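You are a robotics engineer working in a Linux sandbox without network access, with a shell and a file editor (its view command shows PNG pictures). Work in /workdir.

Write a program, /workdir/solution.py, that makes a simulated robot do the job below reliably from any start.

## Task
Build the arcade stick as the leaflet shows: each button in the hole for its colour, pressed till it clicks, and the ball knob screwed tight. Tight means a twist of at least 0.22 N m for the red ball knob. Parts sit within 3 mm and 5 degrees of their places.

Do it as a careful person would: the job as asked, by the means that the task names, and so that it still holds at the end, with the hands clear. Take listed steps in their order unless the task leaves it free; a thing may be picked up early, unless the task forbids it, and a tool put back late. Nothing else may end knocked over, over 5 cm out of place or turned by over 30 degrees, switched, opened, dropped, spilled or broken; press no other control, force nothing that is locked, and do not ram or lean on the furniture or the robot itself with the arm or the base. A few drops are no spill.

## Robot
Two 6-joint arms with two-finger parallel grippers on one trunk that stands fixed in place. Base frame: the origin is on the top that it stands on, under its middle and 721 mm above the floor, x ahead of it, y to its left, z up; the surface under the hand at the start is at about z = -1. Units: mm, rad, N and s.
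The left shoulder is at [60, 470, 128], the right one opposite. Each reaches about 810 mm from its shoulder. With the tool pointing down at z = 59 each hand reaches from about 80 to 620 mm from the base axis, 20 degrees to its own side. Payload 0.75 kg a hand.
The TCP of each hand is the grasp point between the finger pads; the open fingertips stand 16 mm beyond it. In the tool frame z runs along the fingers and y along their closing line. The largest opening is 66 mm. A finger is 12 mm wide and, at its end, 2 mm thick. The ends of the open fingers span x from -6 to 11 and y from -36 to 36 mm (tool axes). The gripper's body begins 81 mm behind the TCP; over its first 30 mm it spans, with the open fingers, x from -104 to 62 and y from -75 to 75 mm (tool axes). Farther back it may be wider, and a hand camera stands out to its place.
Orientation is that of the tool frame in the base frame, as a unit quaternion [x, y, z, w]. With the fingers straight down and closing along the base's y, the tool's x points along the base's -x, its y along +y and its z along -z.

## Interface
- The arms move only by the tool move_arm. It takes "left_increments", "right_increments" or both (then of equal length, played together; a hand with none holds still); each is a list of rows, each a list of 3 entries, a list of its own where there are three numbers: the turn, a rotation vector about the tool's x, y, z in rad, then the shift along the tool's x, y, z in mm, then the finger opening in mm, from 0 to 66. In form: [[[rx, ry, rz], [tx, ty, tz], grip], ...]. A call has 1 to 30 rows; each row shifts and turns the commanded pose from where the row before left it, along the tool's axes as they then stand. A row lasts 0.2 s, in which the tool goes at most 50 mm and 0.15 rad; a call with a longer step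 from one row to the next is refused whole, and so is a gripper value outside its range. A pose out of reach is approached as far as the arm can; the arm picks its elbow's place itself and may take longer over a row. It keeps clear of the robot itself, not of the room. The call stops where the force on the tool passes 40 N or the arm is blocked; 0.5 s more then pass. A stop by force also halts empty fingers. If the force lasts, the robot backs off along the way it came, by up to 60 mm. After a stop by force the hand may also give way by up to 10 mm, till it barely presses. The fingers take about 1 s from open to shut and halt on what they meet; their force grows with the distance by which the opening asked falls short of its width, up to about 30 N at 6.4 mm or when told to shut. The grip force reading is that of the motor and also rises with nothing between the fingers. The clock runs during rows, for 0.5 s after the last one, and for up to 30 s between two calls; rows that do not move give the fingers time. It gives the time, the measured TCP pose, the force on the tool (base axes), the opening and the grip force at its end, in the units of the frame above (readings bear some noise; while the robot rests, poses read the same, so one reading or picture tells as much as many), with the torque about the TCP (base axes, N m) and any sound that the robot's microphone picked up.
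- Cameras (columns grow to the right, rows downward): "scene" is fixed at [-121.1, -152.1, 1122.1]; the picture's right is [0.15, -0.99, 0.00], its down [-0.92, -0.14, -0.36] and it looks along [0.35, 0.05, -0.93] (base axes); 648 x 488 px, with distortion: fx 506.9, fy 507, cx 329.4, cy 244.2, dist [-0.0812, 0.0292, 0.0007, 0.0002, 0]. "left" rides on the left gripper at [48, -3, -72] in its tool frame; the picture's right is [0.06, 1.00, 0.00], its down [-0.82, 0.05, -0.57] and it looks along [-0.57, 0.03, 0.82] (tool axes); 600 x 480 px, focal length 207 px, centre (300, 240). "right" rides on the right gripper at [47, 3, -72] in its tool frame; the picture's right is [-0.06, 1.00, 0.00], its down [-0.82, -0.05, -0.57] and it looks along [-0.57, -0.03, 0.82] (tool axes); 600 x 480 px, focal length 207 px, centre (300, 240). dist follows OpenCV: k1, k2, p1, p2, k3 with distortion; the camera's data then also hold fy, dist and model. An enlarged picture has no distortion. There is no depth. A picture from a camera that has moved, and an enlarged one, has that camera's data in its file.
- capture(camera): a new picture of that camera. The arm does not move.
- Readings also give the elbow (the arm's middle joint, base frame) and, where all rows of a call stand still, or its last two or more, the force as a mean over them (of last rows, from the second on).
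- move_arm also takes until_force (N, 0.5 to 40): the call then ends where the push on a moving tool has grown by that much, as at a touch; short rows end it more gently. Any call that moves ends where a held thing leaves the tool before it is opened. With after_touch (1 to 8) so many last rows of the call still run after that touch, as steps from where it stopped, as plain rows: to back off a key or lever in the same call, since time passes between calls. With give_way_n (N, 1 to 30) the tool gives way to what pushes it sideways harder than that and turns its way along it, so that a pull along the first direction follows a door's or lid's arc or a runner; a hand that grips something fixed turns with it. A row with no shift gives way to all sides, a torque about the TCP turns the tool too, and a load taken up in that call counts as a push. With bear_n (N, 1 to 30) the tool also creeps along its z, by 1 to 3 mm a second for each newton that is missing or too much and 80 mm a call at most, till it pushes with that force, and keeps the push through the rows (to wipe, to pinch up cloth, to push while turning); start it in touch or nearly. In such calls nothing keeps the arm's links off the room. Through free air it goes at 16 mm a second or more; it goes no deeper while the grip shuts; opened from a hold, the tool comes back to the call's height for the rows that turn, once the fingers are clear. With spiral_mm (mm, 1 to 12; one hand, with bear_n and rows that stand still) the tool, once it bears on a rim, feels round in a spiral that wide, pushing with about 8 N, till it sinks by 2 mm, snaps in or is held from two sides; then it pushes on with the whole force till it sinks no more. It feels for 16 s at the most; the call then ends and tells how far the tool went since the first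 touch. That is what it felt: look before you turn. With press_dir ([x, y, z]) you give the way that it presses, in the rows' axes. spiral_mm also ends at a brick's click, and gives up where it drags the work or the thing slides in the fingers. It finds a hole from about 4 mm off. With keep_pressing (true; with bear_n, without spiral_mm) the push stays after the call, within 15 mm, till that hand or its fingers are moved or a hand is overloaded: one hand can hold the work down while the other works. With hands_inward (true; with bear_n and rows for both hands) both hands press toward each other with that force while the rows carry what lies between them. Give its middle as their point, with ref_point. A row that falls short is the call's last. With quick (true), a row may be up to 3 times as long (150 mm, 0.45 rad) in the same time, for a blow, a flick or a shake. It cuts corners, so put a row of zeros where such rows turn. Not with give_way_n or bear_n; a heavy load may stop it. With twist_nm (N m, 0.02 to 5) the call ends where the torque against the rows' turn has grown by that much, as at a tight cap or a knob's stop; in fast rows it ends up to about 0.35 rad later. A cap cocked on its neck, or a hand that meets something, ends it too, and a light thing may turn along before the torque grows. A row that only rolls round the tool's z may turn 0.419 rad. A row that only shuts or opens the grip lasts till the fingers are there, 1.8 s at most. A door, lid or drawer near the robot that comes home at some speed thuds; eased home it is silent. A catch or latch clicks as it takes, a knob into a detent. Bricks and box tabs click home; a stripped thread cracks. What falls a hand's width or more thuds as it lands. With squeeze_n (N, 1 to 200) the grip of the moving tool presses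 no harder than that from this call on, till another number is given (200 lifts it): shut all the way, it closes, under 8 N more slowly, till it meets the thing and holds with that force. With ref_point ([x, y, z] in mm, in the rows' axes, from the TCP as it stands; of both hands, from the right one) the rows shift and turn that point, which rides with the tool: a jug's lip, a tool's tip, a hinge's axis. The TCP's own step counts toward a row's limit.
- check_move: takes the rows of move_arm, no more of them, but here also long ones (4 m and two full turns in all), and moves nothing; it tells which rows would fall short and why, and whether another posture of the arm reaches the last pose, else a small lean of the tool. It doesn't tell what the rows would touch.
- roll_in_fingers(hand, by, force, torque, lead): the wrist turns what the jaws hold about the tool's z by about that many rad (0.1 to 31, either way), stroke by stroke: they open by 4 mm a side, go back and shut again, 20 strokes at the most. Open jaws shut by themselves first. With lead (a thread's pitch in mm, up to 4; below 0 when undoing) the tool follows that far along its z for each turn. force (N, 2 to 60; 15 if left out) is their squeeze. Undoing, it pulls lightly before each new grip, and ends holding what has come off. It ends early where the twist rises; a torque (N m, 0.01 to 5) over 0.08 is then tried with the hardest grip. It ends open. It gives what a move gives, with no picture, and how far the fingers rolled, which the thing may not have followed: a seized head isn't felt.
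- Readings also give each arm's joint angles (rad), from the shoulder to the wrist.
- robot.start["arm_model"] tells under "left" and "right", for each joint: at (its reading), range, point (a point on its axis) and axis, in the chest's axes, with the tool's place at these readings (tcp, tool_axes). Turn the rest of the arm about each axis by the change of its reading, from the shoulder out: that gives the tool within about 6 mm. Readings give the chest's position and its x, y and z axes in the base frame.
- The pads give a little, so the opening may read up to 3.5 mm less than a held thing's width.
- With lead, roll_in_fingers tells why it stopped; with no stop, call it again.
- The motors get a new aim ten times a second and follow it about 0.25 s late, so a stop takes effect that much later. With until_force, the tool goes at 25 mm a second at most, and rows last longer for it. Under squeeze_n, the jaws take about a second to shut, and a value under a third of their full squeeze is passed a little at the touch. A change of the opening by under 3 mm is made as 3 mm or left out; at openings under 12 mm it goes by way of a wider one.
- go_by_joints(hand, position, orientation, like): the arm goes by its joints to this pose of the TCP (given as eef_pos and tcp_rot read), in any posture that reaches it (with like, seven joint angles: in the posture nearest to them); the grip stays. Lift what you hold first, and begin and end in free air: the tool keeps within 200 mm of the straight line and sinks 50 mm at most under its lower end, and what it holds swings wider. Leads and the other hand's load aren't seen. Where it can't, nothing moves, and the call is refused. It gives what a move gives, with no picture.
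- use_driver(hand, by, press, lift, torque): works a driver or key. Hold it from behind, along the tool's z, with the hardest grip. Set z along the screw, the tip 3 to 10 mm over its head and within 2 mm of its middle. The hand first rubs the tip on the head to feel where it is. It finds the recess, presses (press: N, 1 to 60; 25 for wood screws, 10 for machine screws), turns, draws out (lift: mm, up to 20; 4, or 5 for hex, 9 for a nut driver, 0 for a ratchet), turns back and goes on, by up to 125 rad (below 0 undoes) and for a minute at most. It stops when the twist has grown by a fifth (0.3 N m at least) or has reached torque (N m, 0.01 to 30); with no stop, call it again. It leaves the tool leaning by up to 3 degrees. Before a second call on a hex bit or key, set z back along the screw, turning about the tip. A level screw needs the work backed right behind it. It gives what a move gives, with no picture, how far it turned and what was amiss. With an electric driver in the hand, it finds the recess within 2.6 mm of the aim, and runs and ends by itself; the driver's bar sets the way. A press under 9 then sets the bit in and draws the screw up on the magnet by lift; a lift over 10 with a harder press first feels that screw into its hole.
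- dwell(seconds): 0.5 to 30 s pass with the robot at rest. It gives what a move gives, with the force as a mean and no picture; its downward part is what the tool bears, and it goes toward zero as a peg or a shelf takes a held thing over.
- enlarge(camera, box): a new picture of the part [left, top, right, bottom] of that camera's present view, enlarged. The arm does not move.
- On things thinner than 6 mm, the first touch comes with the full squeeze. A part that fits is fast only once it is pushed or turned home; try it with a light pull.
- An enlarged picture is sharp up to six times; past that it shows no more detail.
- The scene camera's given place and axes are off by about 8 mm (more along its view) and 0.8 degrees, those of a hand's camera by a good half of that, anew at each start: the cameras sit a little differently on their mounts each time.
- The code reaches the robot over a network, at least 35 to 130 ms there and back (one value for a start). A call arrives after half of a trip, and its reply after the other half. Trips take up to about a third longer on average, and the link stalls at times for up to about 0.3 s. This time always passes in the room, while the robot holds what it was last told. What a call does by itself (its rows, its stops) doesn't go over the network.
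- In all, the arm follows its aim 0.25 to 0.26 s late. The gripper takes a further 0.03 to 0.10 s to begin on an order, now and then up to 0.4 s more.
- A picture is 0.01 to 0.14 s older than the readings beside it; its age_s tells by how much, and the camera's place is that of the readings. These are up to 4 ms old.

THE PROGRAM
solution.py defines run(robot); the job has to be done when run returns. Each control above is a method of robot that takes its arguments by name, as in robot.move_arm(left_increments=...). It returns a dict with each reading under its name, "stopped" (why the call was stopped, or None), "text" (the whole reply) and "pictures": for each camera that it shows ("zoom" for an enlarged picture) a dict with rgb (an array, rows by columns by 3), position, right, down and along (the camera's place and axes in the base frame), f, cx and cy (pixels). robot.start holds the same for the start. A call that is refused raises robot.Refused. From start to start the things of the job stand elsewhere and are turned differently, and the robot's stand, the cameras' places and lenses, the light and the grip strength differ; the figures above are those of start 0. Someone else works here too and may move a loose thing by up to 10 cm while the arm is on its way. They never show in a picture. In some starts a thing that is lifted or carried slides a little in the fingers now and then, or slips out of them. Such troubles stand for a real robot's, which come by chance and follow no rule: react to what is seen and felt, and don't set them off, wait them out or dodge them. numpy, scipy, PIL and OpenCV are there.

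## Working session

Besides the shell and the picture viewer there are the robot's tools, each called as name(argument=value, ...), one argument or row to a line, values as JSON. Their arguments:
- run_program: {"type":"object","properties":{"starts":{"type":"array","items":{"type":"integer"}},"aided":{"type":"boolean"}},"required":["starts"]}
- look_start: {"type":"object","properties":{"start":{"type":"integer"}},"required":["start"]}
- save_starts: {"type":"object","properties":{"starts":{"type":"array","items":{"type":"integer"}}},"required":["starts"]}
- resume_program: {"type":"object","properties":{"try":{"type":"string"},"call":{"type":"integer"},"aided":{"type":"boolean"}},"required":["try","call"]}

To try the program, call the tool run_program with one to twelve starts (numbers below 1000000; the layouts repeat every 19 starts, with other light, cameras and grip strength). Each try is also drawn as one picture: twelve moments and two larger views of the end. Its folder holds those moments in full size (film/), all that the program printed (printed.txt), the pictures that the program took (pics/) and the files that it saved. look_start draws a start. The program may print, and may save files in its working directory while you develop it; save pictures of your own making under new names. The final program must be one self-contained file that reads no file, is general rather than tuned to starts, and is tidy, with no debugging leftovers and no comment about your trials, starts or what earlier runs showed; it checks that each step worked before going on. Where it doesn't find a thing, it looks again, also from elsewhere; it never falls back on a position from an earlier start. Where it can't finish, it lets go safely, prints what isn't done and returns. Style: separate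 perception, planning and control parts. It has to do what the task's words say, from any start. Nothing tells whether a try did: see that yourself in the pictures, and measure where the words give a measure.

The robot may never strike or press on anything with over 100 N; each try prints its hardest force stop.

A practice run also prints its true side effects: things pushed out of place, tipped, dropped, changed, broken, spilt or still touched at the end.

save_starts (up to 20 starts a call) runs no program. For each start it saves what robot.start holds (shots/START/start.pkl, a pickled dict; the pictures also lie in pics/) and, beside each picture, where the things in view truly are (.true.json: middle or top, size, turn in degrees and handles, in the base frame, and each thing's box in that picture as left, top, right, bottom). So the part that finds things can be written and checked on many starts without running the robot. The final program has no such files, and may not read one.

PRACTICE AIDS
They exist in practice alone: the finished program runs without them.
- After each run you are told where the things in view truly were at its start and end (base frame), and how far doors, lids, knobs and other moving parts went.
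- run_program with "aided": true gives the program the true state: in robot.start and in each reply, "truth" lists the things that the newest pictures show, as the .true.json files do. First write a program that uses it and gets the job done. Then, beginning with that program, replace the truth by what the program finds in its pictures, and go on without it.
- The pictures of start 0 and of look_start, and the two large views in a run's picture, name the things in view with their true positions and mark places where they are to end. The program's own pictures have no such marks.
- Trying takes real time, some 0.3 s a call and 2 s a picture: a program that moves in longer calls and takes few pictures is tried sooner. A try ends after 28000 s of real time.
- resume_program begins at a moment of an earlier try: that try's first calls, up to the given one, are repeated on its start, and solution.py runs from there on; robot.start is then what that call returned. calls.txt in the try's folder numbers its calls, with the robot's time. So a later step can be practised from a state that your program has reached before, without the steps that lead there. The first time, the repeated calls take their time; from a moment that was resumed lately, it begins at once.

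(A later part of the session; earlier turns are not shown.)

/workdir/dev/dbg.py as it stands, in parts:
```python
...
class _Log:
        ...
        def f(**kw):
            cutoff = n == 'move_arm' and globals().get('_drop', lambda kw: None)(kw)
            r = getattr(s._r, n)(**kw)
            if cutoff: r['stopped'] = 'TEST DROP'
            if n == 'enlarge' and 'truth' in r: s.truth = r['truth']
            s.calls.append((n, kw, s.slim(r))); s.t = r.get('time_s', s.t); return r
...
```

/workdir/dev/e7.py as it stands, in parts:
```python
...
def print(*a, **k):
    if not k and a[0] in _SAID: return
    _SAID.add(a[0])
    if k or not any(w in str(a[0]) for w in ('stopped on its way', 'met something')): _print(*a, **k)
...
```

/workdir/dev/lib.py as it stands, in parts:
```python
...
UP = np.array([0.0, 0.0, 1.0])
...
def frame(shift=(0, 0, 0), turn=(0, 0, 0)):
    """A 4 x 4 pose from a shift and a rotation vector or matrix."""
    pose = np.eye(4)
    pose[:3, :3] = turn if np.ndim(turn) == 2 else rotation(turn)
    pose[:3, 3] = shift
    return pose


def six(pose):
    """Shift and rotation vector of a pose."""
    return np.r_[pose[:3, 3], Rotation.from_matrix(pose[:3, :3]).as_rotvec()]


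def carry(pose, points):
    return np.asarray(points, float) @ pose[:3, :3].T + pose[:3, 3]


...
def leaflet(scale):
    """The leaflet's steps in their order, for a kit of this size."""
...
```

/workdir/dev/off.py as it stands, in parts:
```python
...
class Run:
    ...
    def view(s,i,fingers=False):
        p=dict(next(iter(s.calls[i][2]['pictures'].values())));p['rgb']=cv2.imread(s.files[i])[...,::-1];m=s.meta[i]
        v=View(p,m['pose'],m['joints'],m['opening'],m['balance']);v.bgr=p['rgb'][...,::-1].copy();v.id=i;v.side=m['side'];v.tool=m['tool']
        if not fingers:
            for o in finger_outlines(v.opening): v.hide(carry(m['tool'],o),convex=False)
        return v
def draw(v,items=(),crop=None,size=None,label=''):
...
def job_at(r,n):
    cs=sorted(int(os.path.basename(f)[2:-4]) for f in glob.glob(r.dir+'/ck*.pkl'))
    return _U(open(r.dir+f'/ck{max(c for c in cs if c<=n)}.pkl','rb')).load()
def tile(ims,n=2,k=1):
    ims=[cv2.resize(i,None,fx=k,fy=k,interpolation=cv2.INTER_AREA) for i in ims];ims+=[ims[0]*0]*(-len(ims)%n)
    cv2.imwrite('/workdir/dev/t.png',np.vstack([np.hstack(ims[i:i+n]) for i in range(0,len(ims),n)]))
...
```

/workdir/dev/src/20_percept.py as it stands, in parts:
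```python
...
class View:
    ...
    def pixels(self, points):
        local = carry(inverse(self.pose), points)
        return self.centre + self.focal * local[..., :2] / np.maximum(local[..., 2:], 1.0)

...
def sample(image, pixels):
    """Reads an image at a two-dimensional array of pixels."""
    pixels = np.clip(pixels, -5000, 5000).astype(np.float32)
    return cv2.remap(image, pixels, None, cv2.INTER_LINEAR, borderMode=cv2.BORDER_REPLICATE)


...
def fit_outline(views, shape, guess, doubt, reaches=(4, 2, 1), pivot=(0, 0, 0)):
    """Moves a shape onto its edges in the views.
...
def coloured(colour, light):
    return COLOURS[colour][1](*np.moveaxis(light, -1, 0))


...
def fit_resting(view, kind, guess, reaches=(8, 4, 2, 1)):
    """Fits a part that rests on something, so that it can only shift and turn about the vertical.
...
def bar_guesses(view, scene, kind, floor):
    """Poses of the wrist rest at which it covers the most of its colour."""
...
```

```bash
cd /workdir/dev && cat src/50_job.py
```

```text
# ======================================================================================
# The job
# ======================================================================================

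GENTLE_SQUEEZE = 14  # N; the pads slip on the ball well before it is tight
FULL_SQUEEZE = 200
TIGHT = 0.30         # N m beyond the free-running twist, with room over the 0.22 asked for
NUDGES = [(0, 0), (0, 0), (0.9, 0), (-0.9, 0), (0, 0.9), (0, -0.9)]
TROUBLES = (Setback, ValueError, cv2.error)


@dataclass
class Load:
    """A part in a hand: its pose in the tool frame, and where it was taken from."""

    kind: Kind
    hold: np.ndarray
    source: np.ndarray

    @property
    def foot(self):
        return self.hold[:3, 3]

    @property
    def askew(self):
        """Whether it was taken as it had tumbled; the bar's flat sides square it in the pads."""
        return tilt(self.source) > TUMBLED and self.kind.role != "rest"


class Job:
    """Looks, takes and fits, one step of the leaflet after the other."""

    def __init__(self, robot):
        self.arms = {side: Arm(robot, side) for side in ("left", "right")}
        self.active = self.arms["right"]
        self.scene = None
        self.steps = leaflet(1.0)
        self.done = []

    @property
    def clicked(self):
        return any(arm.snapped for arm in self.arms.values())

    def nearest_arms(self, point):
        return sorted(self.arms.values(), key=lambda arm: norm(arm.chain.shoulder[:2] - point[:2]))

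    # ---------------------------------------------------------------- getting ready

    def prepare(self):
        for arm in self.arms.values():
            arm.rebase()
        found = {arm: self.calibrate(arm) for arm in (self.arms["right"], self.arms["left"])}
        first, second = found.values()
        scale = (first.scale + second.scale) / 2
        for arm, result in found.items():
            if apart(first.case, second.case) > 15:
                self.scene = Scene(result.case, scale)
                self.find_case(arm)
                result.case = self.scene.case
        self.scene = Scene(self.join_frames(found), scale)
        self.steps = leaflet(scale)

    def park(self, arm):
        goal = pointing_down((250, arm.outward * 380, 210), -arm.outward * 0.6)
        if norm((arm.pose - goal)[:3, 3]) > 30:
            arm.move(within_reach(arm, at_height(arm.pose, max(arm.pose[2, 3], 170))), goal)

    def make_way_for(self, arm):
        for other in self.arms.values():
            if other is not arm:
                self.park(other)
        self.active = arm

    def calibrate(self, arm):
        """Finds the camera's mount from the fingers, then the joints' errors from the case."""
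        self.make_way_for(arm)
        for x, y in ((280, 0), (370, 0), (200, 0), (280, 100), (280, -100)):
            goal = looking_at(arm, np.array([x, y, CASE_HEIGHT]), 280, 0)
            if goal is None:
                continue
            arm.move(goal)
            views = []
            for opening in (8, 36, 64):
                arm.open_to(opening)
                views.append(arm.look([120, 130, 480, 418], fingers=True))
            fingers = fit_fingers(views, arm.mount)
            if fingers.support < 0.6:
                continue
            arm.mount = inverse(fingers.pose)
            sightings = self.sight_case(arm)
            if len(sightings) < 6:
                continue
            result = calibrate(arm.chain, fingers, sightings)
            if np.median(result.misfit) < 3:
                arm.offsets, arm.mount = result.offsets, result.mount
                return result
        raise Setback("the case was not found")

    def sight_case(self, arm):
        """Looks at the case from where the hand is and from seven other postures."""
        sightings, case, stay = [], None, 0
        for posture in (None, (290, 0, 0.45), (210, -0.9, 0.25), (200, 0, 0), (330, 0.2, 0.7),
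                        (190, 0, 0.45), (200, 1.05, 0.25), (190, 1.7, -0.1)):
            if posture:
                distance, turn, lean = posture
                middle = np.r_[case[:2, 3], CASE_HEIGHT]
                goal = looking_at(arm, middle, distance,
                                  radial_heading(arm, middle) + arm.outward * turn, lean)
                if goal is None:
                    continue
                arm.move(goal, pause=2)
            view = arm.look()
            fit = find_case_freely(view)
            if fit is None and case is None:
                break
            if fit:
                stay += case is not None and apart(case, fit.pose) > 28
                if case is None:
                    arm.balance = arm.balance * plate_balance(view, fit.pose)
                case = fit.pose
                sightings.append((view.joints, inverse(view.pose) @ case, stay))
        return sightings

    @staticmethod
    def join_frames(found):
        """Turns each arm's frame about its waist so that both have the case at one place."""
        swings = [np.cross(arm.chain.axes[0], result.case[:3, 3] - arm.chain.shoulder)[:2]
                  for arm, result in found.items()]
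        first, second = (result.case for result in found.values())
        turns = np.linalg.lstsq(np.c_[swings[0], -swings[1]], (second - first)[:2, 3], rcond=0.1)[0]
        for arm, turn in zip(found, turns):
            arm.offsets[0] += turn
        waist = frame(arm.chain.shoulder)
        case = waist @ frame(turn=arm.chain.axes[0] * turn) @ inverse(waist) @ second
        return at_height(case, (first + second)[2, 3] / 2)

    # ---------------------------------------------------------------- looking

    @staticmethod
    def carried(arm):
        return arm.load and Item(arm.load.kind, arm.pose @ arm.load.hold)

    def travel(self, arm, goal, grip=None):
        self.make_way_for(arm)
        arm.move(*route(arm, self.scene, goal, self.carried(arm)), pause=2, grip=grip)

    def look_past_load(self, arm, box=None):
        view = arm.look(box)
        if arm.load:
            view.hide(self.carried(arm).hull())
        return view

    def survey(self, place, distance=310, lost=None):
        """Looks down on a place and notes anew what stands there, or lies there of a lost kind."""
        target = np.array([*place[:2], self.scene.board])
        arm = self.nearest_arms(target)[0]
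        goal = looking_at(arm, target, distance, -arm.outward * 1.5, ahead=0.08)
        if goal is None:
            return
        self.travel(arm, goal, None if arm.load else WIDEST)
        view = self.look_past_load(arm, [100, 0, 500, 320])
        kinds = dict.fromkeys(step.kind for step in self.steps if step not in self.scene.fitted)
        seen = [item for kind in kinds for item in find_standing(view, self.scene, kind)]
        if lost:
            seen += find_tumbled(view, self.scene, lost, seen)
        for item in seen:
            item.sure &= not (item.kind is lost and lost.role == "ball")
        elsewhere = [item for item in self.scene.loose if norm((item.middle - target)[:2]) > 70]
        self.scene.loose = distinct(elsewhere + seen)

    def inspect(self, item):
        """Looks at a tumbled part from several sides; tells whether it is really there."""
        arm, views = self.nearest_arms(item.middle)[0], []
        for turn in (-2.2, -0.75, 0.75, 2.2):
            heading = radial_heading(arm, item.middle) + turn
            goal = looking_at(arm, item.middle, 240, heading, 0.3, ahead=0.42)
            if goal is not None:
                self.travel(arm, goal, WIDEST)
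                views.append(arm.look_closely(item.hull(), 25))
        seen = views and refit_tumbled(views, self.scene, item)
        if (seen and seen.merit > 0.5
                and not any(overlap(seen, part) for part in self.scene.assembled())):
            item.pose, item.merit, item.sure = seen.pose, seen.merit, True
        else:
            self.scene.loose.remove(item)
        self.scene.loose = distinct(self.scene.loose)
        return item in self.scene.loose

    def find(self, kind):
        """A loose part of this kind; if none is known, looks on its board and then all round."""
        def preference(item):
            return self.scene.over_plate(item.middle) + item.merit - abs(item.pose[1, 3]) / 500

        board = [(290, 230), (290, 360)]
        bench = [(290, 70), (370, 280), (180, 260), (290, 450), (420, 20), (290, -120), (290, -320)]
        for places in [[], board] + [[place] for place in bench]:
            for x, y in places:
                self.survey((x, self.arms[kind.side].outward * y),
                            lost=None if places is board else kind)
            known = [item for item in self.scene.loose if item.kind is kind]
            for item in sorted(known, key=preference, reverse=True):
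                if item in self.scene.loose and (item.sure or self.inspect(item)):
                    return item
        raise Setback("it was not found")

    def recheck(self, arm, item):
        """Looks at a loose part from close by and notes where it is."""
        seen = refit_loose(arm.look_closely(item.hull(), 20), self.scene, item)
        if seen.merit < 0.6:
            self.scene.loose.remove(item)
            raise Setback("it is not where it was seen")
        item.pose, item.merit = seen.pose, seen.merit

    def check_load(self, arm):
        """Looks at the part in the hand and notes how it sits."""
        if not self.holds(arm):
            raise Setback("it is not in the fingers")
        view = arm.look_closely(self.carried(arm).hull(), 12)
        seen = refit_held(view, arm.load.kind, arm.pose, arm.load.hold)
        if seen.merit > 0.5:
            arm.load.hold = inverse(arm.pose) @ seen.pose

    @staticmethod
    def holds(arm):
        return arm.opening > 2 * arm.load.kind.shape.radius - 10

    def check_case(self, arm, step):
        """Looks at the case near a step's place; tells whether it is about where it was."""
        fit = refit_case(self.look_past_load(arm), self.scene, self.scene.case)
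        if fit:
            place = frame((*step.place, 0))
            self.scene.case = frame((fit.pose @ place)[:3, 3],
                                    bearing(fit.pose[:, 0]) * UP) @ inverse(place)
        return fit is not None

    def find_case(self, arm):
        """Looks for the case once it has been moved; a camera behind the bar sees too little."""
        middle = self.scene.case[:3, 3]
        if arm.load and arm.load.kind.role == "rest":
            arm = next(other for other in self.arms.values() if other is not arm)
        for shift in ((0, 0), (90, 0), (-70, 0), (0, 100), (0, -100)):
            goal = looking_at(arm, middle + (*shift, 0), 320, -arm.outward * 0.2, ahead=0.04)
            if goal is None:
                continue
            self.travel(arm, goal)
            fit = find_case_again(self.look_past_load(arm), self.scene)
            if fit:
                self.scene.case = frame(fit.pose[:3, 3], bearing(fit.pose[:, 0]) * UP)
                return
        raise Setback("the case was not found")

    def check_fitted(self, arm, step):
        """Looks at a part that has been put on; gives how far it stands over its seat."""
        seat = Item(step.kind, self.scene.place_of(step, step.seat))
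        seen = refit_fitted(arm.look_closely(seat.hull(), 16), self.scene, step)
        if seen.merit < 0.5 or apart(seen.pose, seat.pose) > 3:
            return None
        return (seen.hull() - seat.hull())[:, 2].max()

    # ---------------------------------------------------------------- taking

    def take(self, item, grip):
        arm, kind, hold = grip.arm, item.kind, hold_for(item.kind, grip.lean)
        waist = carry(hold, kind.waist * UP)

        def tool():
            return tool_for(item.pose, aligned(kind, item.pose, grip.heading), hold)

        arm.rebase()
        self.travel(arm, raised(tool(), HOVER), 2 * kind.shape.radius + 14)
        self.recheck(arm, item)
        room = lowest_tip(tool()) - self.scene.floor_under(item)
        arm.approach(raised(tool(), max(3 - room, 0)), waist, 0.7 if kind.role == "ball" else 1.5)
        if room < 1:
            arm.lower(raised(tool(), -room - 0.5), waist)
            arm.relax()
        arm.open_to(0, squeeze_n=GENTLE_SQUEEZE if kind.role == "ball" else FULL_SQUEEZE)
        self.scene.loose.remove(item)
        if not -8 < arm.opening - 2 * kind.shape.radius < 2:
            raise Setback("the fingers did not close on it")
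        arm.load = Load(kind, inverse(arm.pose) @ tool() @ hold, item.pose)
        arm.load.hold[1, 3] = 0
        arm.move(raised(tool(), HOVER), step=12, pause=1)
        self.check_load(arm)

    @staticmethod
    def let_go(arm, rise=HOVER):
        load, arm.load = arm.load, None
        arm.relax()
        arm.open_to(2 * load.kind.shape.radius + 7)
        arm.move(raised(arm.pose, 14), within_reach(arm, raised(arm.pose, rise)), step=14, pause=1)

    def put_down(self, arm, spot):
        load = arm.load
        plan = plan_set_down(arm, self.scene, load.kind, load.hold, spot)
        if plan is None:
            raise Setback("there is no room to put it down")
        heading, attitude = plan

        def tool():
            return tool_for(spot, heading, load.hold @ inverse(attitude))

        self.travel(arm, raised(tool(), OFFER))
        self.check_load(arm)
        arm.approach(raised(tool(), 4), load.foot, 2)
        arm.lower(raised(tool(), -1), load.foot)
        pose = self.carried(arm).pose
        if load.askew or tilt(pose) > TUMBLED or load.kind.role == "ball":
            self.scene.loose.append(Item(load.kind, pose, sure=False))
        else:
            self.scene.loose.append(Item(load.kind, at_height(upright(pose), spot[2, 3])))
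        self.let_go(arm)

    def fetch(self, step):
        """Gets the step's part into a hand that reaches its place, if need be via the plate."""
        for _ in range(6):
            arm = self.active
            if arm.load:
                heading = fitting_heading(arm, self.scene, step, arm.load.hold)
                if heading is not None and not arm.load.askew:
                    return arm
                self.put_down(arm, free_spot(self.arms.values(), self.scene, self.carried(arm)))
            item = self.find(step.kind)
            grip = plan_take(self.nearest_arms(item.middle), self.scene, item, step)
            if grip is None:
                break
            self.take(item, grip)
        raise Setback("it is out of reach")

    # ---------------------------------------------------------------- putting on

    def tool_at(self, step, height, heading, hold):
        """The tool's pose with the held part's foot at a height over the step's place."""
        place = self.scene.place_of(step, height)
        return tool_for(place, aligned(step.kind, place, heading), hold)

    def offer(self, arm, step):
        """Brings the held part over its place and looks at both; gives the hand's heading."""
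        for _ in range(3):
            heading = fitting_heading(arm, self.scene, step, arm.load.hold)
            if heading is None:
                raise Setback("its place is out of reach")
            self.travel(arm, self.tool_at(step, step.entry + OFFER, heading, arm.load.hold))
            self.check_load(arm)
            if self.check_case(arm, step):
                return heading
            self.find_case(arm)
        raise Setback("the case was not found")

    def enter(self, arm, step, entry):
        """Starts the held part into its hole or onto its pin; tells whether it went."""
        role, foot = step.kind.role, arm.load.foot
        arm.approach(raised(entry, 2.5), foot, 1.3 if role in ("washer", "sleeve") else 0.8)
        if role != "ball":
            return arm.lower(raised(entry, -5), foot, 8)
        arm.step_down(4.5 - arm.miss(entry, foot)[2], entry, foot, gain=0.5)
        self.check_load(arm)
        return (self.carried(arm).pose - self.scene.place_of(step, step.entry))[2, 3] < -1.7

    def put_on(self, step):
        role = step.kind.role
        for nudge in NUDGES:
            arm = self.fetch(step)
            heading = self.offer(arm, step)
            entry = self.tool_at(step, step.entry, heading, arm.load.hold)
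            if self.enter(arm, step, frame((*nudge, 0)) @ entry):
                break
            if role == "ball" or nudge == NUDGES[-1]:
                # Pushes skew a part in the fingers; on the plate it stands up straight again.
                self.put_down(arm, free_spot([arm], self.scene, self.carried(arm)))
        else:
            raise Setback("it does not go in")
        rise = self.slide_down(arm, step, self.tool_at(step, step.seat, heading, arm.load.hold))
        self.scene.fitted.append(step)
        self.let_go(arm)
        if role == "button":
            self.press_home(arm, step, rise)

    def slide_down(self, arm, step, seat):
        """Takes an entered part down to where it is let go; gives the height left to its seat.

        A button is let go before it clicks, since fingers that hold it could pull it out again.
        """
        role, foot = step.kind.role, arm.load.foot
        rise = 0 if role == "rest" else max(self.scene.case[2, 3] + 3 - lowest_tip(seat), 4.5)
        goal = raised(seat, rise)
        if role in ("washer", "sleeve"):
            arm.lower(goal, foot, 8)
        elif role != "ball":
            arm.step_down(max(-arm.miss(goal, foot)[2], 1), goal, foot, gain=0)
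        if role == "rest":
            arm.press(12, foot)
        return rise

    # ---------------------------------------------------------------- making fast

    def visit(self, step, opening):
        """Brings an empty hand over a part that is put on; gives the arm and the part's rise."""
        for _ in range(2):
            arms = self.nearest_arms(self.scene.place_of(step, 0)[:3, 3])
            grip = plan_visit(arms, self.scene, step)
            if grip is None:
                raise Setback("its place is out of reach")
            arm, hold = grip.arm, hold_for(step.kind, grip.lean)
            self.travel(arm, self.tool_at(step, max(step.seat + HOVER, step.entry + 8),
                                          grip.heading, hold), opening)
            rise = self.check_fitted(arm, step) if self.check_case(arm, step) else None
            if rise is not None:
                return arm, rise
            self.find_case(arm)
        self.scene.fitted.remove(step)
        raise Setback("it is not in its place")

    def press_home(self, arm, step, rise):
        """Presses with the fingertips on the top of a part that is up to rise mm over its seat."""
        kind, solid = step.kind, step.kind.role in ("button", "rest")
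        top = self.scene.place_of(step, step.seat + kind.shape.height)[:3, 3]
        touch = frame(top - (*carry(arm.pose, FINGERTIP)[:2], lowest_tip(arm.pose))) @ arm.pose
        arm.open_to(6 if solid else kind.shape.radius + 3.5)
        arm.approach(raised(touch, rise + 3), FINGERTIP, 2)
        arm.lower(raised(touch, -1), FINGERTIP)
        arm.press(33 if solid else 12)
        arm.relax()
        arm.move(raised(touch, 22), step=11)

    def seat(self, step):
        """Makes sure that a pushed part is home: a button by its click, the others by a look."""
        button = step.kind.role == "button"
        if button and self.clicked:
            return
        arm, rise = self.visit(step, WIDEST)
        if button or rise > 1.5:
            self.press_home(arm, step, rise)
            arm.open_to(2 * step.kind.shape.radius + 14)
            rise = 0 if button and self.clicked else self.check_fitted(arm, step)
            if rise is None or rise > (0.6 if button else 2.5):
                raise Setback("it is not down on its seat")

    def screw(self, step):
        """Runs the ball down its thread with a gentle grip, then tightens it with a hard one."""
        kind, centre = step.kind, np.zeros(3)
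        opening = 2 * kind.shape.radius + 14
        arm, rise = self.visit(step, opening)
        running = []
        for _ in range(22):
            arm.spin(arm.joints[5] - 2.45)
            middle = self.scene.place_of(step, step.seat + rise + kind.waist)[:3, 3]
            arm.approach(pointing_down(middle, bearing(-arm.pose[:, 0])), centre, 1.5)
            arm.open_to(0, squeeze_n=GENTLE_SQUEEZE)
            if rise > 3.3:
                arm.press(7, centre)
            running.append(arm.spin(4.0))
            tight = rise < 2.5 and self.tighten(arm, np.clip(np.median(running), 0, 0.12))
            arm.relax()
            arm.open_to(opening)
            arm.move(pointing_down(middle + 13 * UP, bearing(-arm.pose[:, 0])), pause=1)
            rise = self.check_fitted(arm, step)
            if rise is None:
                raise Setback("it is not on the shaft")
            if tight:
                return
        raise Setback("it does not get tight")

    @staticmethod
    def tighten(arm, free):
        """Turns on in small steps while the twist rises; tells whether the ball got tight."""
        arm.open_to(0, squeeze_n=FULL_SQUEEZE)
        most = 0.0
        for count in range(13):
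            most = max(most, arm.spin(0.07) - free)
            if most > 1.2 * TIGHT or (count >= 2 and most < 0.12):
                break
        return most > TIGHT

    # ---------------------------------------------------------------- the whole

    def regroup(self, step):
        """After a setback: frees the hand and looks for what it may have lost."""
        arm = self.active
        under = frame(carry(arm.pose, FINGERTIP))
        arm.rebase()
        arm.open_to(arm.grip)
        if arm.load and self.holds(arm):
            return
        dropped, arm.load = arm.load, None
        arm.open_to(arm.opening + 7)
        place = self.scene.place_of(step, 0)
        if dropped and apart(under, place) < 8:
            self.scene.fitted.append(step)
        if step not in self.scene.fitted:
            self.survey(under[:3, 3], 250, lost=step.kind)
            if apart(under, place) < 25:
                self.scene.loose = distinct(self.scene.loose + [Item(step.kind, place, 0, sure=False)])

    def fit(self, step):
        """Does one step, in several attempts if need be."""
        for arm in self.arms.values():
            arm.snapped = False
        for attempt in range(10):
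            try:
                if attempt:
                    self.regroup(step)
                if step not in self.scene.fitted:
                    self.put_on(step)
                return self.screw(step) if step.kind.role == "ball" else self.seat(step)
            except TROUBLES as trouble:
                print(f"{step.kind.name}: {trouble}")
        raise Setback(f"gave up on the {step.kind.name}")

    def work(self):
        for step in self.steps[len(self.done):]:
            self.fit(step)
            self.done.append(step)

    def put_back(self, arm):
        if arm.load:
            self.put_down(arm, arm.load.source)

    def stand_clear(self, arm):
        if arm.load:
            self.let_go(arm)
        else:
            arm.open_to(arm.opening + 7)
        self.park(arm)

    def withdraw(self):
        """Puts back what is still held and takes both hands clear."""
        arms = sorted(self.arms.values(), key=lambda arm: arm is not self.active)
        for arm, action in itertools.product(arms, (self.put_back, self.stand_clear)):
            try:
                action(arm)
            except TROUBLES as trouble:
                print(f"withdrawing: {trouble}")


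def run(robot):
    job = Job(robot)
    try:
        job.prepare()
        job.work()
    except TROUBLES as trouble:
        print(f"Stopped: {trouble}.")
    job.withdraw()
    left = [step.kind.name for step in job.steps[len(job.done):]]
    print("Not done: " + ", ".join(left) if left else "The arcade stick is built.")
```

```bash
cd /workdir/dev && cat off.py sh.py dbg.py build.sh; python3 sh.py r036_start112 486 488 490 492
```

```text
from lib import *
import lib,pickle,glob,json,plot,sys,os
np.set_printoptions(precision=2,suppress=True,linewidth=200)
class Run:
    def __init__(s,name):
        s.dir=glob.glob(f'/workdir/runs/{name}')[0];s.calls,s.meta,s.notes=pickle.load(open(s.dir+'/log.pkl','rb'))
        fs=sorted(glob.glob(s.dir+'/pics/*.png'),key=lambda f:int(os.path.basename(f).split('_')[0]))
        ids=[i for i,c in enumerate(s.calls) if c[0] in('capture','enlarge')]
        s.files=dict(zip(ids[::-1],fs[::-1]));s.truth=s.calls[0][2].get('truth')
    def view(s,i,fingers=False):
        p=dict(next(iter(s.calls[i][2]['pictures'].values())));p['rgb']=cv2.imread(s.files[i])[...,::-1];m=s.meta[i]
        v=View(p,m['pose'],m['joints'],m['opening'],m['balance']);v.bgr=p['rgb'][...,::-1].copy();v.id=i;v.side=m['side'];v.tool=m['tool']
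        if not fingers:
            for o in finger_outlines(v.opening): v.hide(carry(m['tool'],o),convex=False)
        return v
def draw(v,items=(),crop=None,size=None,label=''):
    im=v.bgr;o=np.zeros(2);k=1
    if crop is not None:
        c=v.pixels(np.array(crop[0],float));h=crop[1]*v.focal/carry(inverse(v.pose),crop[0])[2];k=size/2/h;o=c-h
        im=cv2.warpAffine(im,np.array([[k,0,-o[0]*k],[0,k,-o[1]*k]]),(size,size),flags=cv2.INTER_CUBIC)
    im=im.copy()
    for (shape,pose),col in zip(items,[(255,0,255),(255,255,0),(0,255,0)]*20):
        e=shape.edges(carry(inverse(pose),v.pose[:3,3]),v)
        for p in (v.pixels(carry(pose,e.points))-o)*k:
            if abs(p).max()<5000: cv2.circle(im,tuple((p*16).astype(int).tolist()),10,col,-1,cv2.LINE_AA,4)
    cv2.putText(im,f'{v.id} {label}',(3,14),0,.45,(0,255,255),1,cv2.LINE_AA);return im
class _U(pickle.Unpickler):
    def persistent_load(s,p): return None if p=='robot' else getattr(lib,p)
def job_at(r,n):
    cs=sorted(int(os.path.basename(f)[2:-4]) for f in glob.glob(r.dir+'/ck*.pkl'))
    return _U(open(r.dir+f'/ck{max(c for c in cs if c<=n)}.pkl','rb')).load()
def tile(ims,n=2,k=1):
    ims=[cv2.resize(i,None,fx=k,fy=k,interpolation=cv2.INTER_AREA) for i in ims];ims+=[ims[0]*0]*(-len(ims)%n)
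    cv2.imwrite('/workdir/dev/t.png',np.vstack([np.hstack(ims[i:i+n]) for i in range(0,len(ims),n)]))
def state(name,n):
    "job as it was at call n (loose items from notes)"
    r=Run(name);j=job_at(r,n);K={s.kind.name:s.kind for s in j.steps}
    for a in j.arms.values():
        a._read(next(c[2] for c in r.calls[n::-1] if a.side+'_joint angles' in c[2]))
    ck=max(c for c in (int(os.path.basename(f)[2:-4]) for f in glob.glob(r.dir+'/ck*.pkl')) if c<=n);last=None
    for t in r.notes:
        if isinstance(t[1],int) and ck<t[1]<=n:
            if t[0]=='parts': j.scene.loose=[Item(K[k],p,m) for k,p,m in t[2]]
            if t[0]=='loose':
                last=Item(K[t[2][0][0]],*t[2][0][1:]);j.scene.loose=[i for i in j.scene.loose if not overlap(i,last)]+[last]
    return r,j,last
from off import *
# sh.py RUN ids...  : draws logged fits
ims=[]
for a in sys.argv[1:]:
    if a.startswith('r'): r=Run(a[1:]+'*');continue
    i=int(a);v=r.view(i);ns=[n for n in r.notes if isinstance(n[1],int) and n[1]==i];its=[];lab=''
    for n in ns[-1:]:
        K={s.kind.name:s.kind for s in leaflet(n[3])}
        if n[0]=='case': its=[(CaseShape(n[3],leaflet(n[3])[:min(n[4],12)]),n[2])]
        else: its=[(K[k].shape,p) for k,p,m in n[2]];lab=str([round(float(m),2) for k,p,m in n[2]])
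    ims.append(draw(v,its,label=lab))
tile(ims,3 if len(ims)>4 or len(ims)==3 else 2,.7 if len(ims)>4 or len(ims)==3 else 1)


# ---------------------------------------------------------------- development only
import pickle as _pickle, time as _time, traceback as _tb
np.set_printoptions(precision=2, suppress=True, linewidth=220)
_OUT = [None]; _LOG = [None]
def D(*a):
    print(f'[{len(_LOG[0].calls)-1:4d} {_LOG[0].t:6.1f}]' if _LOG[0] else '', *a, file=_OUT[0], flush=True)
class _Log:
    def __init__(s, robot): s._r = robot; s.start = robot.start; s.Refused = robot.Refused; s.calls = [('start', {}, s.slim(robot.start))]; s.t = 0; s.views = {}; s.notes = []
    def slim(s, r):
        r = dict(r); r['pictures'] = {k: {a: b for a, b in v.items() if a != 'rgb'} for k, v in r.get('pictures', {}).items()}; return r
    def __getattr__(s, n):
        def f(**kw):
            cutoff = n == 'move_arm' and globals().get('_drop', lambda kw: None)(kw)
            r = getattr(s._r, n)(**kw)
            if cutoff: r['stopped'] = 'TEST DROP'
            if n == 'enlarge' and 'truth' in r: s.truth = r['truth']
            s.calls.append((n, kw, s.slim(r))); s.t = r.get('time_s', s.t); return r
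        return f
    def save(s): _pickle.dump((s.calls, s.views, s.notes), open('log.pkl', 'wb'))
_look = Arm.look
def _look2(self, *a, **k):
    v = _look(self, *a, **k); v.id = len(_LOG[0].calls) - 1
    _LOG[0].views[v.id] = dict(side=self.side, pose=v.pose, joints=v.joints, opening=v.opening, balance=self.balance, tool=self.pose); return v
Arm.look = _look2

import functools as _ft, io as _io, os as _os
def _hook(owner, name, after=None, before=None):
    g = globals(); f = g[name] if owner is None else getattr(owner, name)
    @_ft.wraps(f)
    def w(*a, **k):
        if before: before(*a, **k)
        r = f(*a, **k)
        if after:
            try: after(r, *a, **k)
            except Exception: D('HOOK', name, _tb.format_exc()[-300:])
        return r
    g.__setitem__(name, w) if owner is None else setattr(owner, name, w)
def _r(x, n=1): return np.round(np.asarray(x, float), n).tolist()
def _note(*a): _LOG[0].notes.append(a)
_JOB = [None]; _STEP = [None]
def _rel(a):
    j, st = _JOB[0], _STEP[0]
    if j is None or st is None: return ''
    P = carry(a.pose, a.load.hold[:3, 3] if a.load else FINGERTIP) - j.scene.place_of(st, 0)[:3, 3]
    return ('foot ' if a.load else 'tip ') + str(_r(P)) if norm(P[:2]) < 40 else ''
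def _snd(a): return {k: v for k, v in a.reply.items() if not k.startswith(('left', 'right', 'chest', 'text', 'pict', 'time', 'truth', 'arm_model', 'stops so')) and v} or ''
class _P(_pickle.Pickler):
    def persistent_id(s, o):
        if o is _LOG[0]: return 'robot'
        if isinstance(o, type) and globals().get(o.__name__) is o and o.__module__ == __name__: return o.__name__
class _U(_pickle.Unpickler):
    def persistent_load(s, p): return _LOG[0] if p == 'robot' else globals()[p]
_BASE = [0]
def _ckpt(job, step):
    _JOB[0], _STEP[0] = job, step; n = _BASE[0] + len(_LOG[0].calls) - 1
    with open(f'ck{n}.pkl', 'wb') as f: _P(f).dump(job)
    D('=== STEP', job.steps.index(step), step.kind.name, 'ck', n); _LOG[0].save()
_hook(Job, 'fit', before=_ckpt)
_hook(Setback, '__init__', before=lambda s, *a: D('SETBACK', *a))
_hook(None, 'fit_fingers', lambda r, v, m: D('fingers', r.shown, r.matched, _r(six(m @ r.pose) * [1, 1, 1, 1e3, 1e3, 1e3])))
_hook(None, 'find_case_freely', lambda r, v: r or D('NO CASE', v.id))
_hook(None, 'calibrate', lambda k, c, f, S: (D('cal', _r(k.offsets * 1e3), _r(six(k.case), 2), round(k.scale, 4), _r(k.misfit), [int(s[2]) for s in S]), _note('cal', vars(k), S, vars(f))))
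_hook(Job, 'prepare', lambda r, j: D('scene', _r(six(j.scene.case), 2), j.scene.scale, [_r(a.offsets[0] * 1e3) for a in j.arms.values()]))
def _items(r): return [(i.kind.name.replace(' button', '').replace('large ', ''), *_r(i.pose[:3, 3], 0), _r(i.merit, 2), *([f'tilt{tilt(i.pose):.2f}' + '?' * (not i.sure)] * int(tilt(i.pose) > .1 or not i.sure))) for i in r]
def _true(i):
    t = min(vars(_LOG[0]).get('truth', []), key=lambda t: norm(np.array(t.get('centre', (9e3,) * 3)) - i.middle), default=None)
    return t and ('TRUE', t['name'], _r(np.array(t['centre']) - i.middle, 0), _r(np.radians(t.get('tilt', 0)), 2))
def _surveyed(r, j, *a, **k):
    sc, n = j.scene, max(_LOG[0].views, default=0); D('parts', n, _items(sc.loose)); _note('parts', n, [(i.kind.name, i.pose, i.merit) for i in sc.loose], sc.scale, sc.case, len(sc.fitted))
_hook(Job, 'survey', _surveyed)
_hook(None, 'refit_tumbled', lambda r, vs, sc, i: (D('inspected', [v.id for v in vs], _items([i, r]), _true(r)), [_note('loose', v.id, [(i.kind.name, r.pose, r.merit)], sc.scale, sc.case, i.pose) for v in vs]))
_hook(None, 'plan_set_down', lambda r, arm, sc, k, h, spot, *a: a or D('set down', _r(spot[:3, 3]), r and (_r(np.degrees(r[0])), _r(tilt(r[1]), 2))))
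_hook(None, 'refit_loose', lambda r, v, sc, i: (D('loose', v.id, _r(r.merit, 2), 'd', _r((r.pose - i.pose)[:3, 3]), 'over board', _r(r.pose[2, 3] - sc.board)), _note('loose', v.id, [(i.kind.name, r.pose, r.merit)], sc.scale, sc.case, i.pose)))
def _held(r, v, k, tool, hold):
    h = inverse(tool) @ r.pose; D('held', v.id, _r(r.merit, 2), 'waist', _r(carry(h, k.waist * UP)), 'tilt', _r(np.degrees(h[:2, 2])), 'open', v.opening); _note('held', v.id, [(k.name, r.pose, r.merit)], _JOB[0].scene.scale, tool, hold)
_hook(None, 'refit_held', _held)
_hook(None, 'refit_case', lambda r, v, sc, g, *a: (D('case', v.id, r and (int(r.shown), r.matched, _r(six(inverse(g) @ r.pose) * [1, 1, 1, 1e3, 1e3, 1e3]))), _note('case', v.id, r.pose if r else g, sc.scale, len(sc.fitted), g)))
_hook(Job, 'take', before=lambda j, i, g: D('take', g.arm.side, _r(i.pose[:3, 3]), 'heading', _r(np.degrees(g.heading)), 'lean', _r(g.lean, 2)))
_hook(Arm, 'move', lambda r, a, *g, **k: _JOB[0] and D('  move', a.side[0], _r(a.pose[:3, 3], 0), 'err', _r((a.pose - g[-1])[:3, 3]), 'F', _r(a.force, 0), _rel(a), _snd(a)))
_hook(Arm, 'step_down', lambda r, a, t, g, p, *b, **k: _JOB[0] and D('  down', _r(t), 'err', _r(-a.miss(g, p)), 'F', _r(a.force, 0), _rel(a), _snd(a)))
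_hook(Arm, 'press', lambda r, a, f, *b, **k: D('  press', f, a.snapped, 'F', _r(a.force), _rel(a), _snd(a)))
_hook(Arm, 'relax', lambda r, a: D('  relax F', _r(a.force), _rel(a), _snd(a)))
_hook(Arm, 'open_to', lambda r, a, o, **k: _JOB[0] and D('  open', _r(o), a.opening, a.reply[a.side + '_grasp_force'], _rel(a), _snd(a)))
_hook(Arm, 'spin', lambda r, a, x: D('  spin', _r(x, 2), 'twist', r, 'F', _r(a.force, 0), a.opening, _rel(a), _snd(a)))
def _fitted(r, v, sc, st):
    D('fitted', v.id, _r(r.merit, 2), _r(six(inverse(sc.place_of(st, st.seat)) @ r.pose) * [1, 1, 1, 1e3, 1e3, 1e3])); _note('fitted', v.id, [(st.kind.name, r.pose, r.merit)], sc.scale, sc.case)
_hook(None, 'refit_fitted', _fitted)
_hook(Arm, '_call', lambda r, a, c, **k: r.get('stopped') and D('STOPPED', r['stopped'][:200]))
_run = run
def run(robot):
    _OUT[0] = open('out.txt', 'w'); r = _LOG[0] = _Log(robot); t = _time.time()
    try:
        if robot.start['time_s'] > 0 and 'RESUME' in globals():
            _BASE[0] = RESUME[1]; job = _JOB[0] = _U(open(f'/workdir/runs/{RESUME[0]}/ck{RESUME[1]}.pkl', 'rb')).load()
            job.steps = leaflet(job.scene.scale); K = {s.kind.name: s.kind for s in job.steps}; job.done = job.steps[:len(job.done)]; job.scene.fitted = job.steps[:len(job.scene.fitted)]
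            for i in job.scene.loose: i.kind = K[i.kind.name]
            globals().get('resumed', Job.work)(job); job.withdraw()
        else: _run(r)
    except SystemExit: pass
    except Exception: D(_tb.format_exc()); print(_tb.format_exc()[-700:])
    finally: r.save(); print('calls', len(r.calls), 'sim', r.t, 'real', round(_time.time() - t), 'cpu', round(_time.process_time()))
#!/bin/bash
# build.sh [experiment.py]  -> ../solution.py with logging ; build.sh final -> clean
cd /workdir/dev
cat src/*.py > lib.py
if [ "$1" = final ]; then cp lib.py ../solution.py; else cat lib.py $1 dbg.py > ../solution.py; fi
python3 -c "import ast;ast.parse(open('../solution.py').read())" && wc -l ../solution.py
```

View /workdir/dev/t.png

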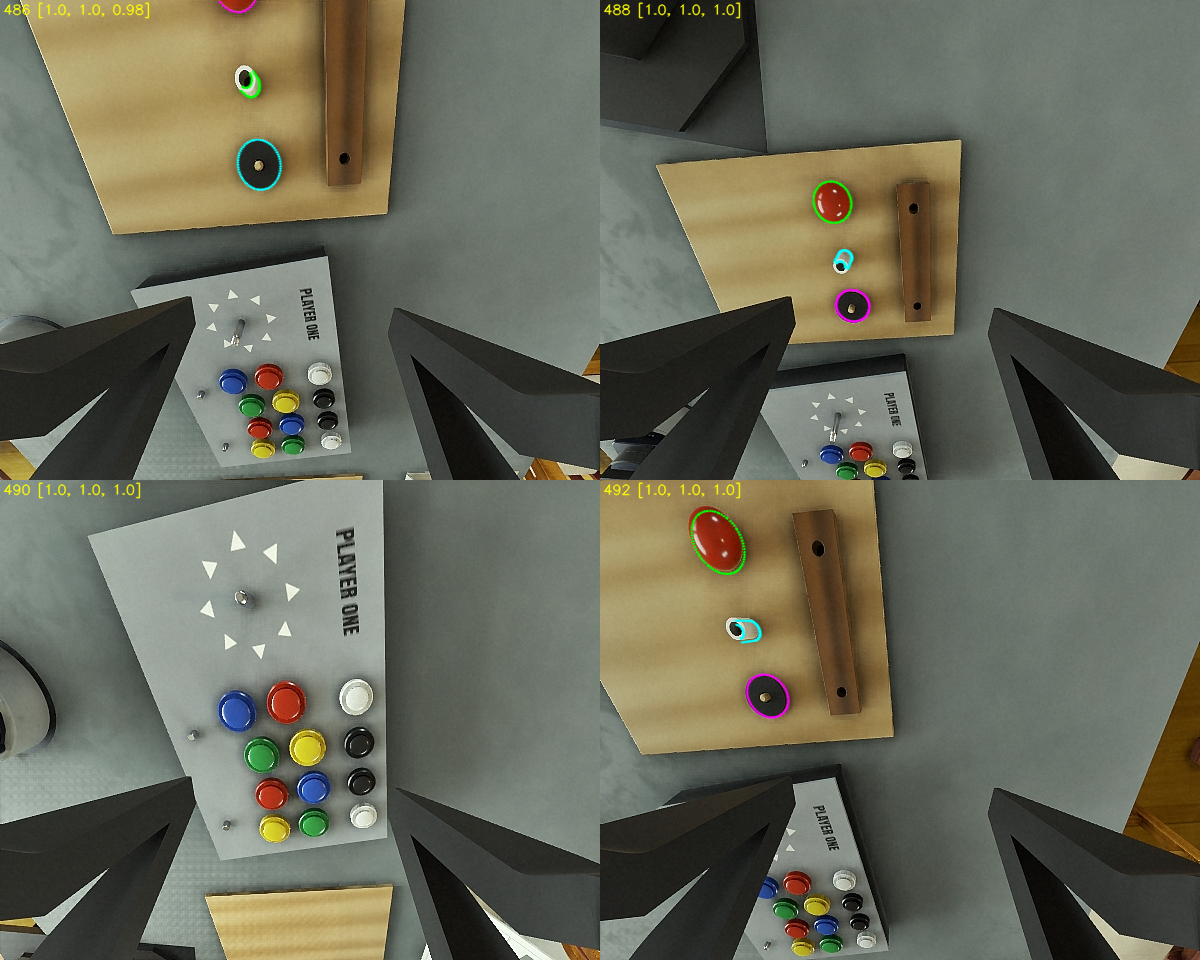

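```bash
cd /workdir/dev && cat > q10.py <<'E'
from off import *
r=Run('036_start112');j=job_at(r,490);sc=j.scene;K={s.kind.name:s.kind for s in leaflet(sc.scale)};k=K['wrist rest']
ims=[]
for i in (486,488,492):
    v=r.view(i)
    gs=bar_guesses(v,sc,k,sc.board)
    print(i,len(gs))
    for g in gs+[frame((306,296,sc.board),np.radians(-78)*UP)]:
        it=fit_resting(v,k,g);f=fit_outline([v],k.shape,it.pose,(1,1,1,.01,.01,.01),(1,))
        print('  ',six(g),six(it.pose),it.merit,f.shown,f.matched)
    m=coloured('brown',v.light)
    im=draw(v,[(k.shape,it.pose)]);ims.append(im);im=im.copy();im[m]=(255,0,255);ims.append(im)
    P=carry(it.pose,np.array([[(x,y,k.shape.height) for x in np.linspace(-40,40,9)] for y in (-10,-5,0,5,10,25,-25,45)]))
    print(np.median(sample(v.light,v.pixels(P)),1))
tile(ims,2,.8)
E
python3 q10.py
```

```text
486 0
   [306.   296.     6.88   0.     0.    -1.36] [309.39 294.48   6.9    0.     0.    -1.42] 0.006123037026365078 110 34
[[0.29 0.17 0.05]
 [0.46 0.21 0.04]
 [0.54 0.24 0.05]
 [0.38 0.17 0.04]
 [0.24 0.11 0.03]
 [0.48 0.28 0.08]
 [1.17 0.87 0.29]
 [0.18 0.16 0.12]]
488 0
   [306.   296.     6.88   0.     0.    -1.36] [314.56 262.77   6.73   0.     0.    -1.38] 0.0031145261499634295 166 31
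[[0.48 0.33 0.11]
 [0.4  0.18 0.04]
 [0.48 0.21 0.05]
 [0.34 0.17 0.04]
 [0.21 0.11 0.04]
 [0.35 0.22 0.07]
 [1.05 0.74 0.22]
 [1.08 0.82 0.29]]
492 0
   [306.   296.     6.88   0.     0.    -1.36] [305.64 291.38   6.26  -0.    -0.    -1.4 ] 0.005186438827318884 156 40
[[0.66 0.45 0.15]
 [0.36 0.24 0.07]
 [0.42 0.2  0.05]
 [0.46 0.21 0.06]
 [0.3  0.14 0.04]
 [0.31 0.15 0.03]
 [0.97 0.67 0.21]
 [0.82 0.54 0.16]]
```

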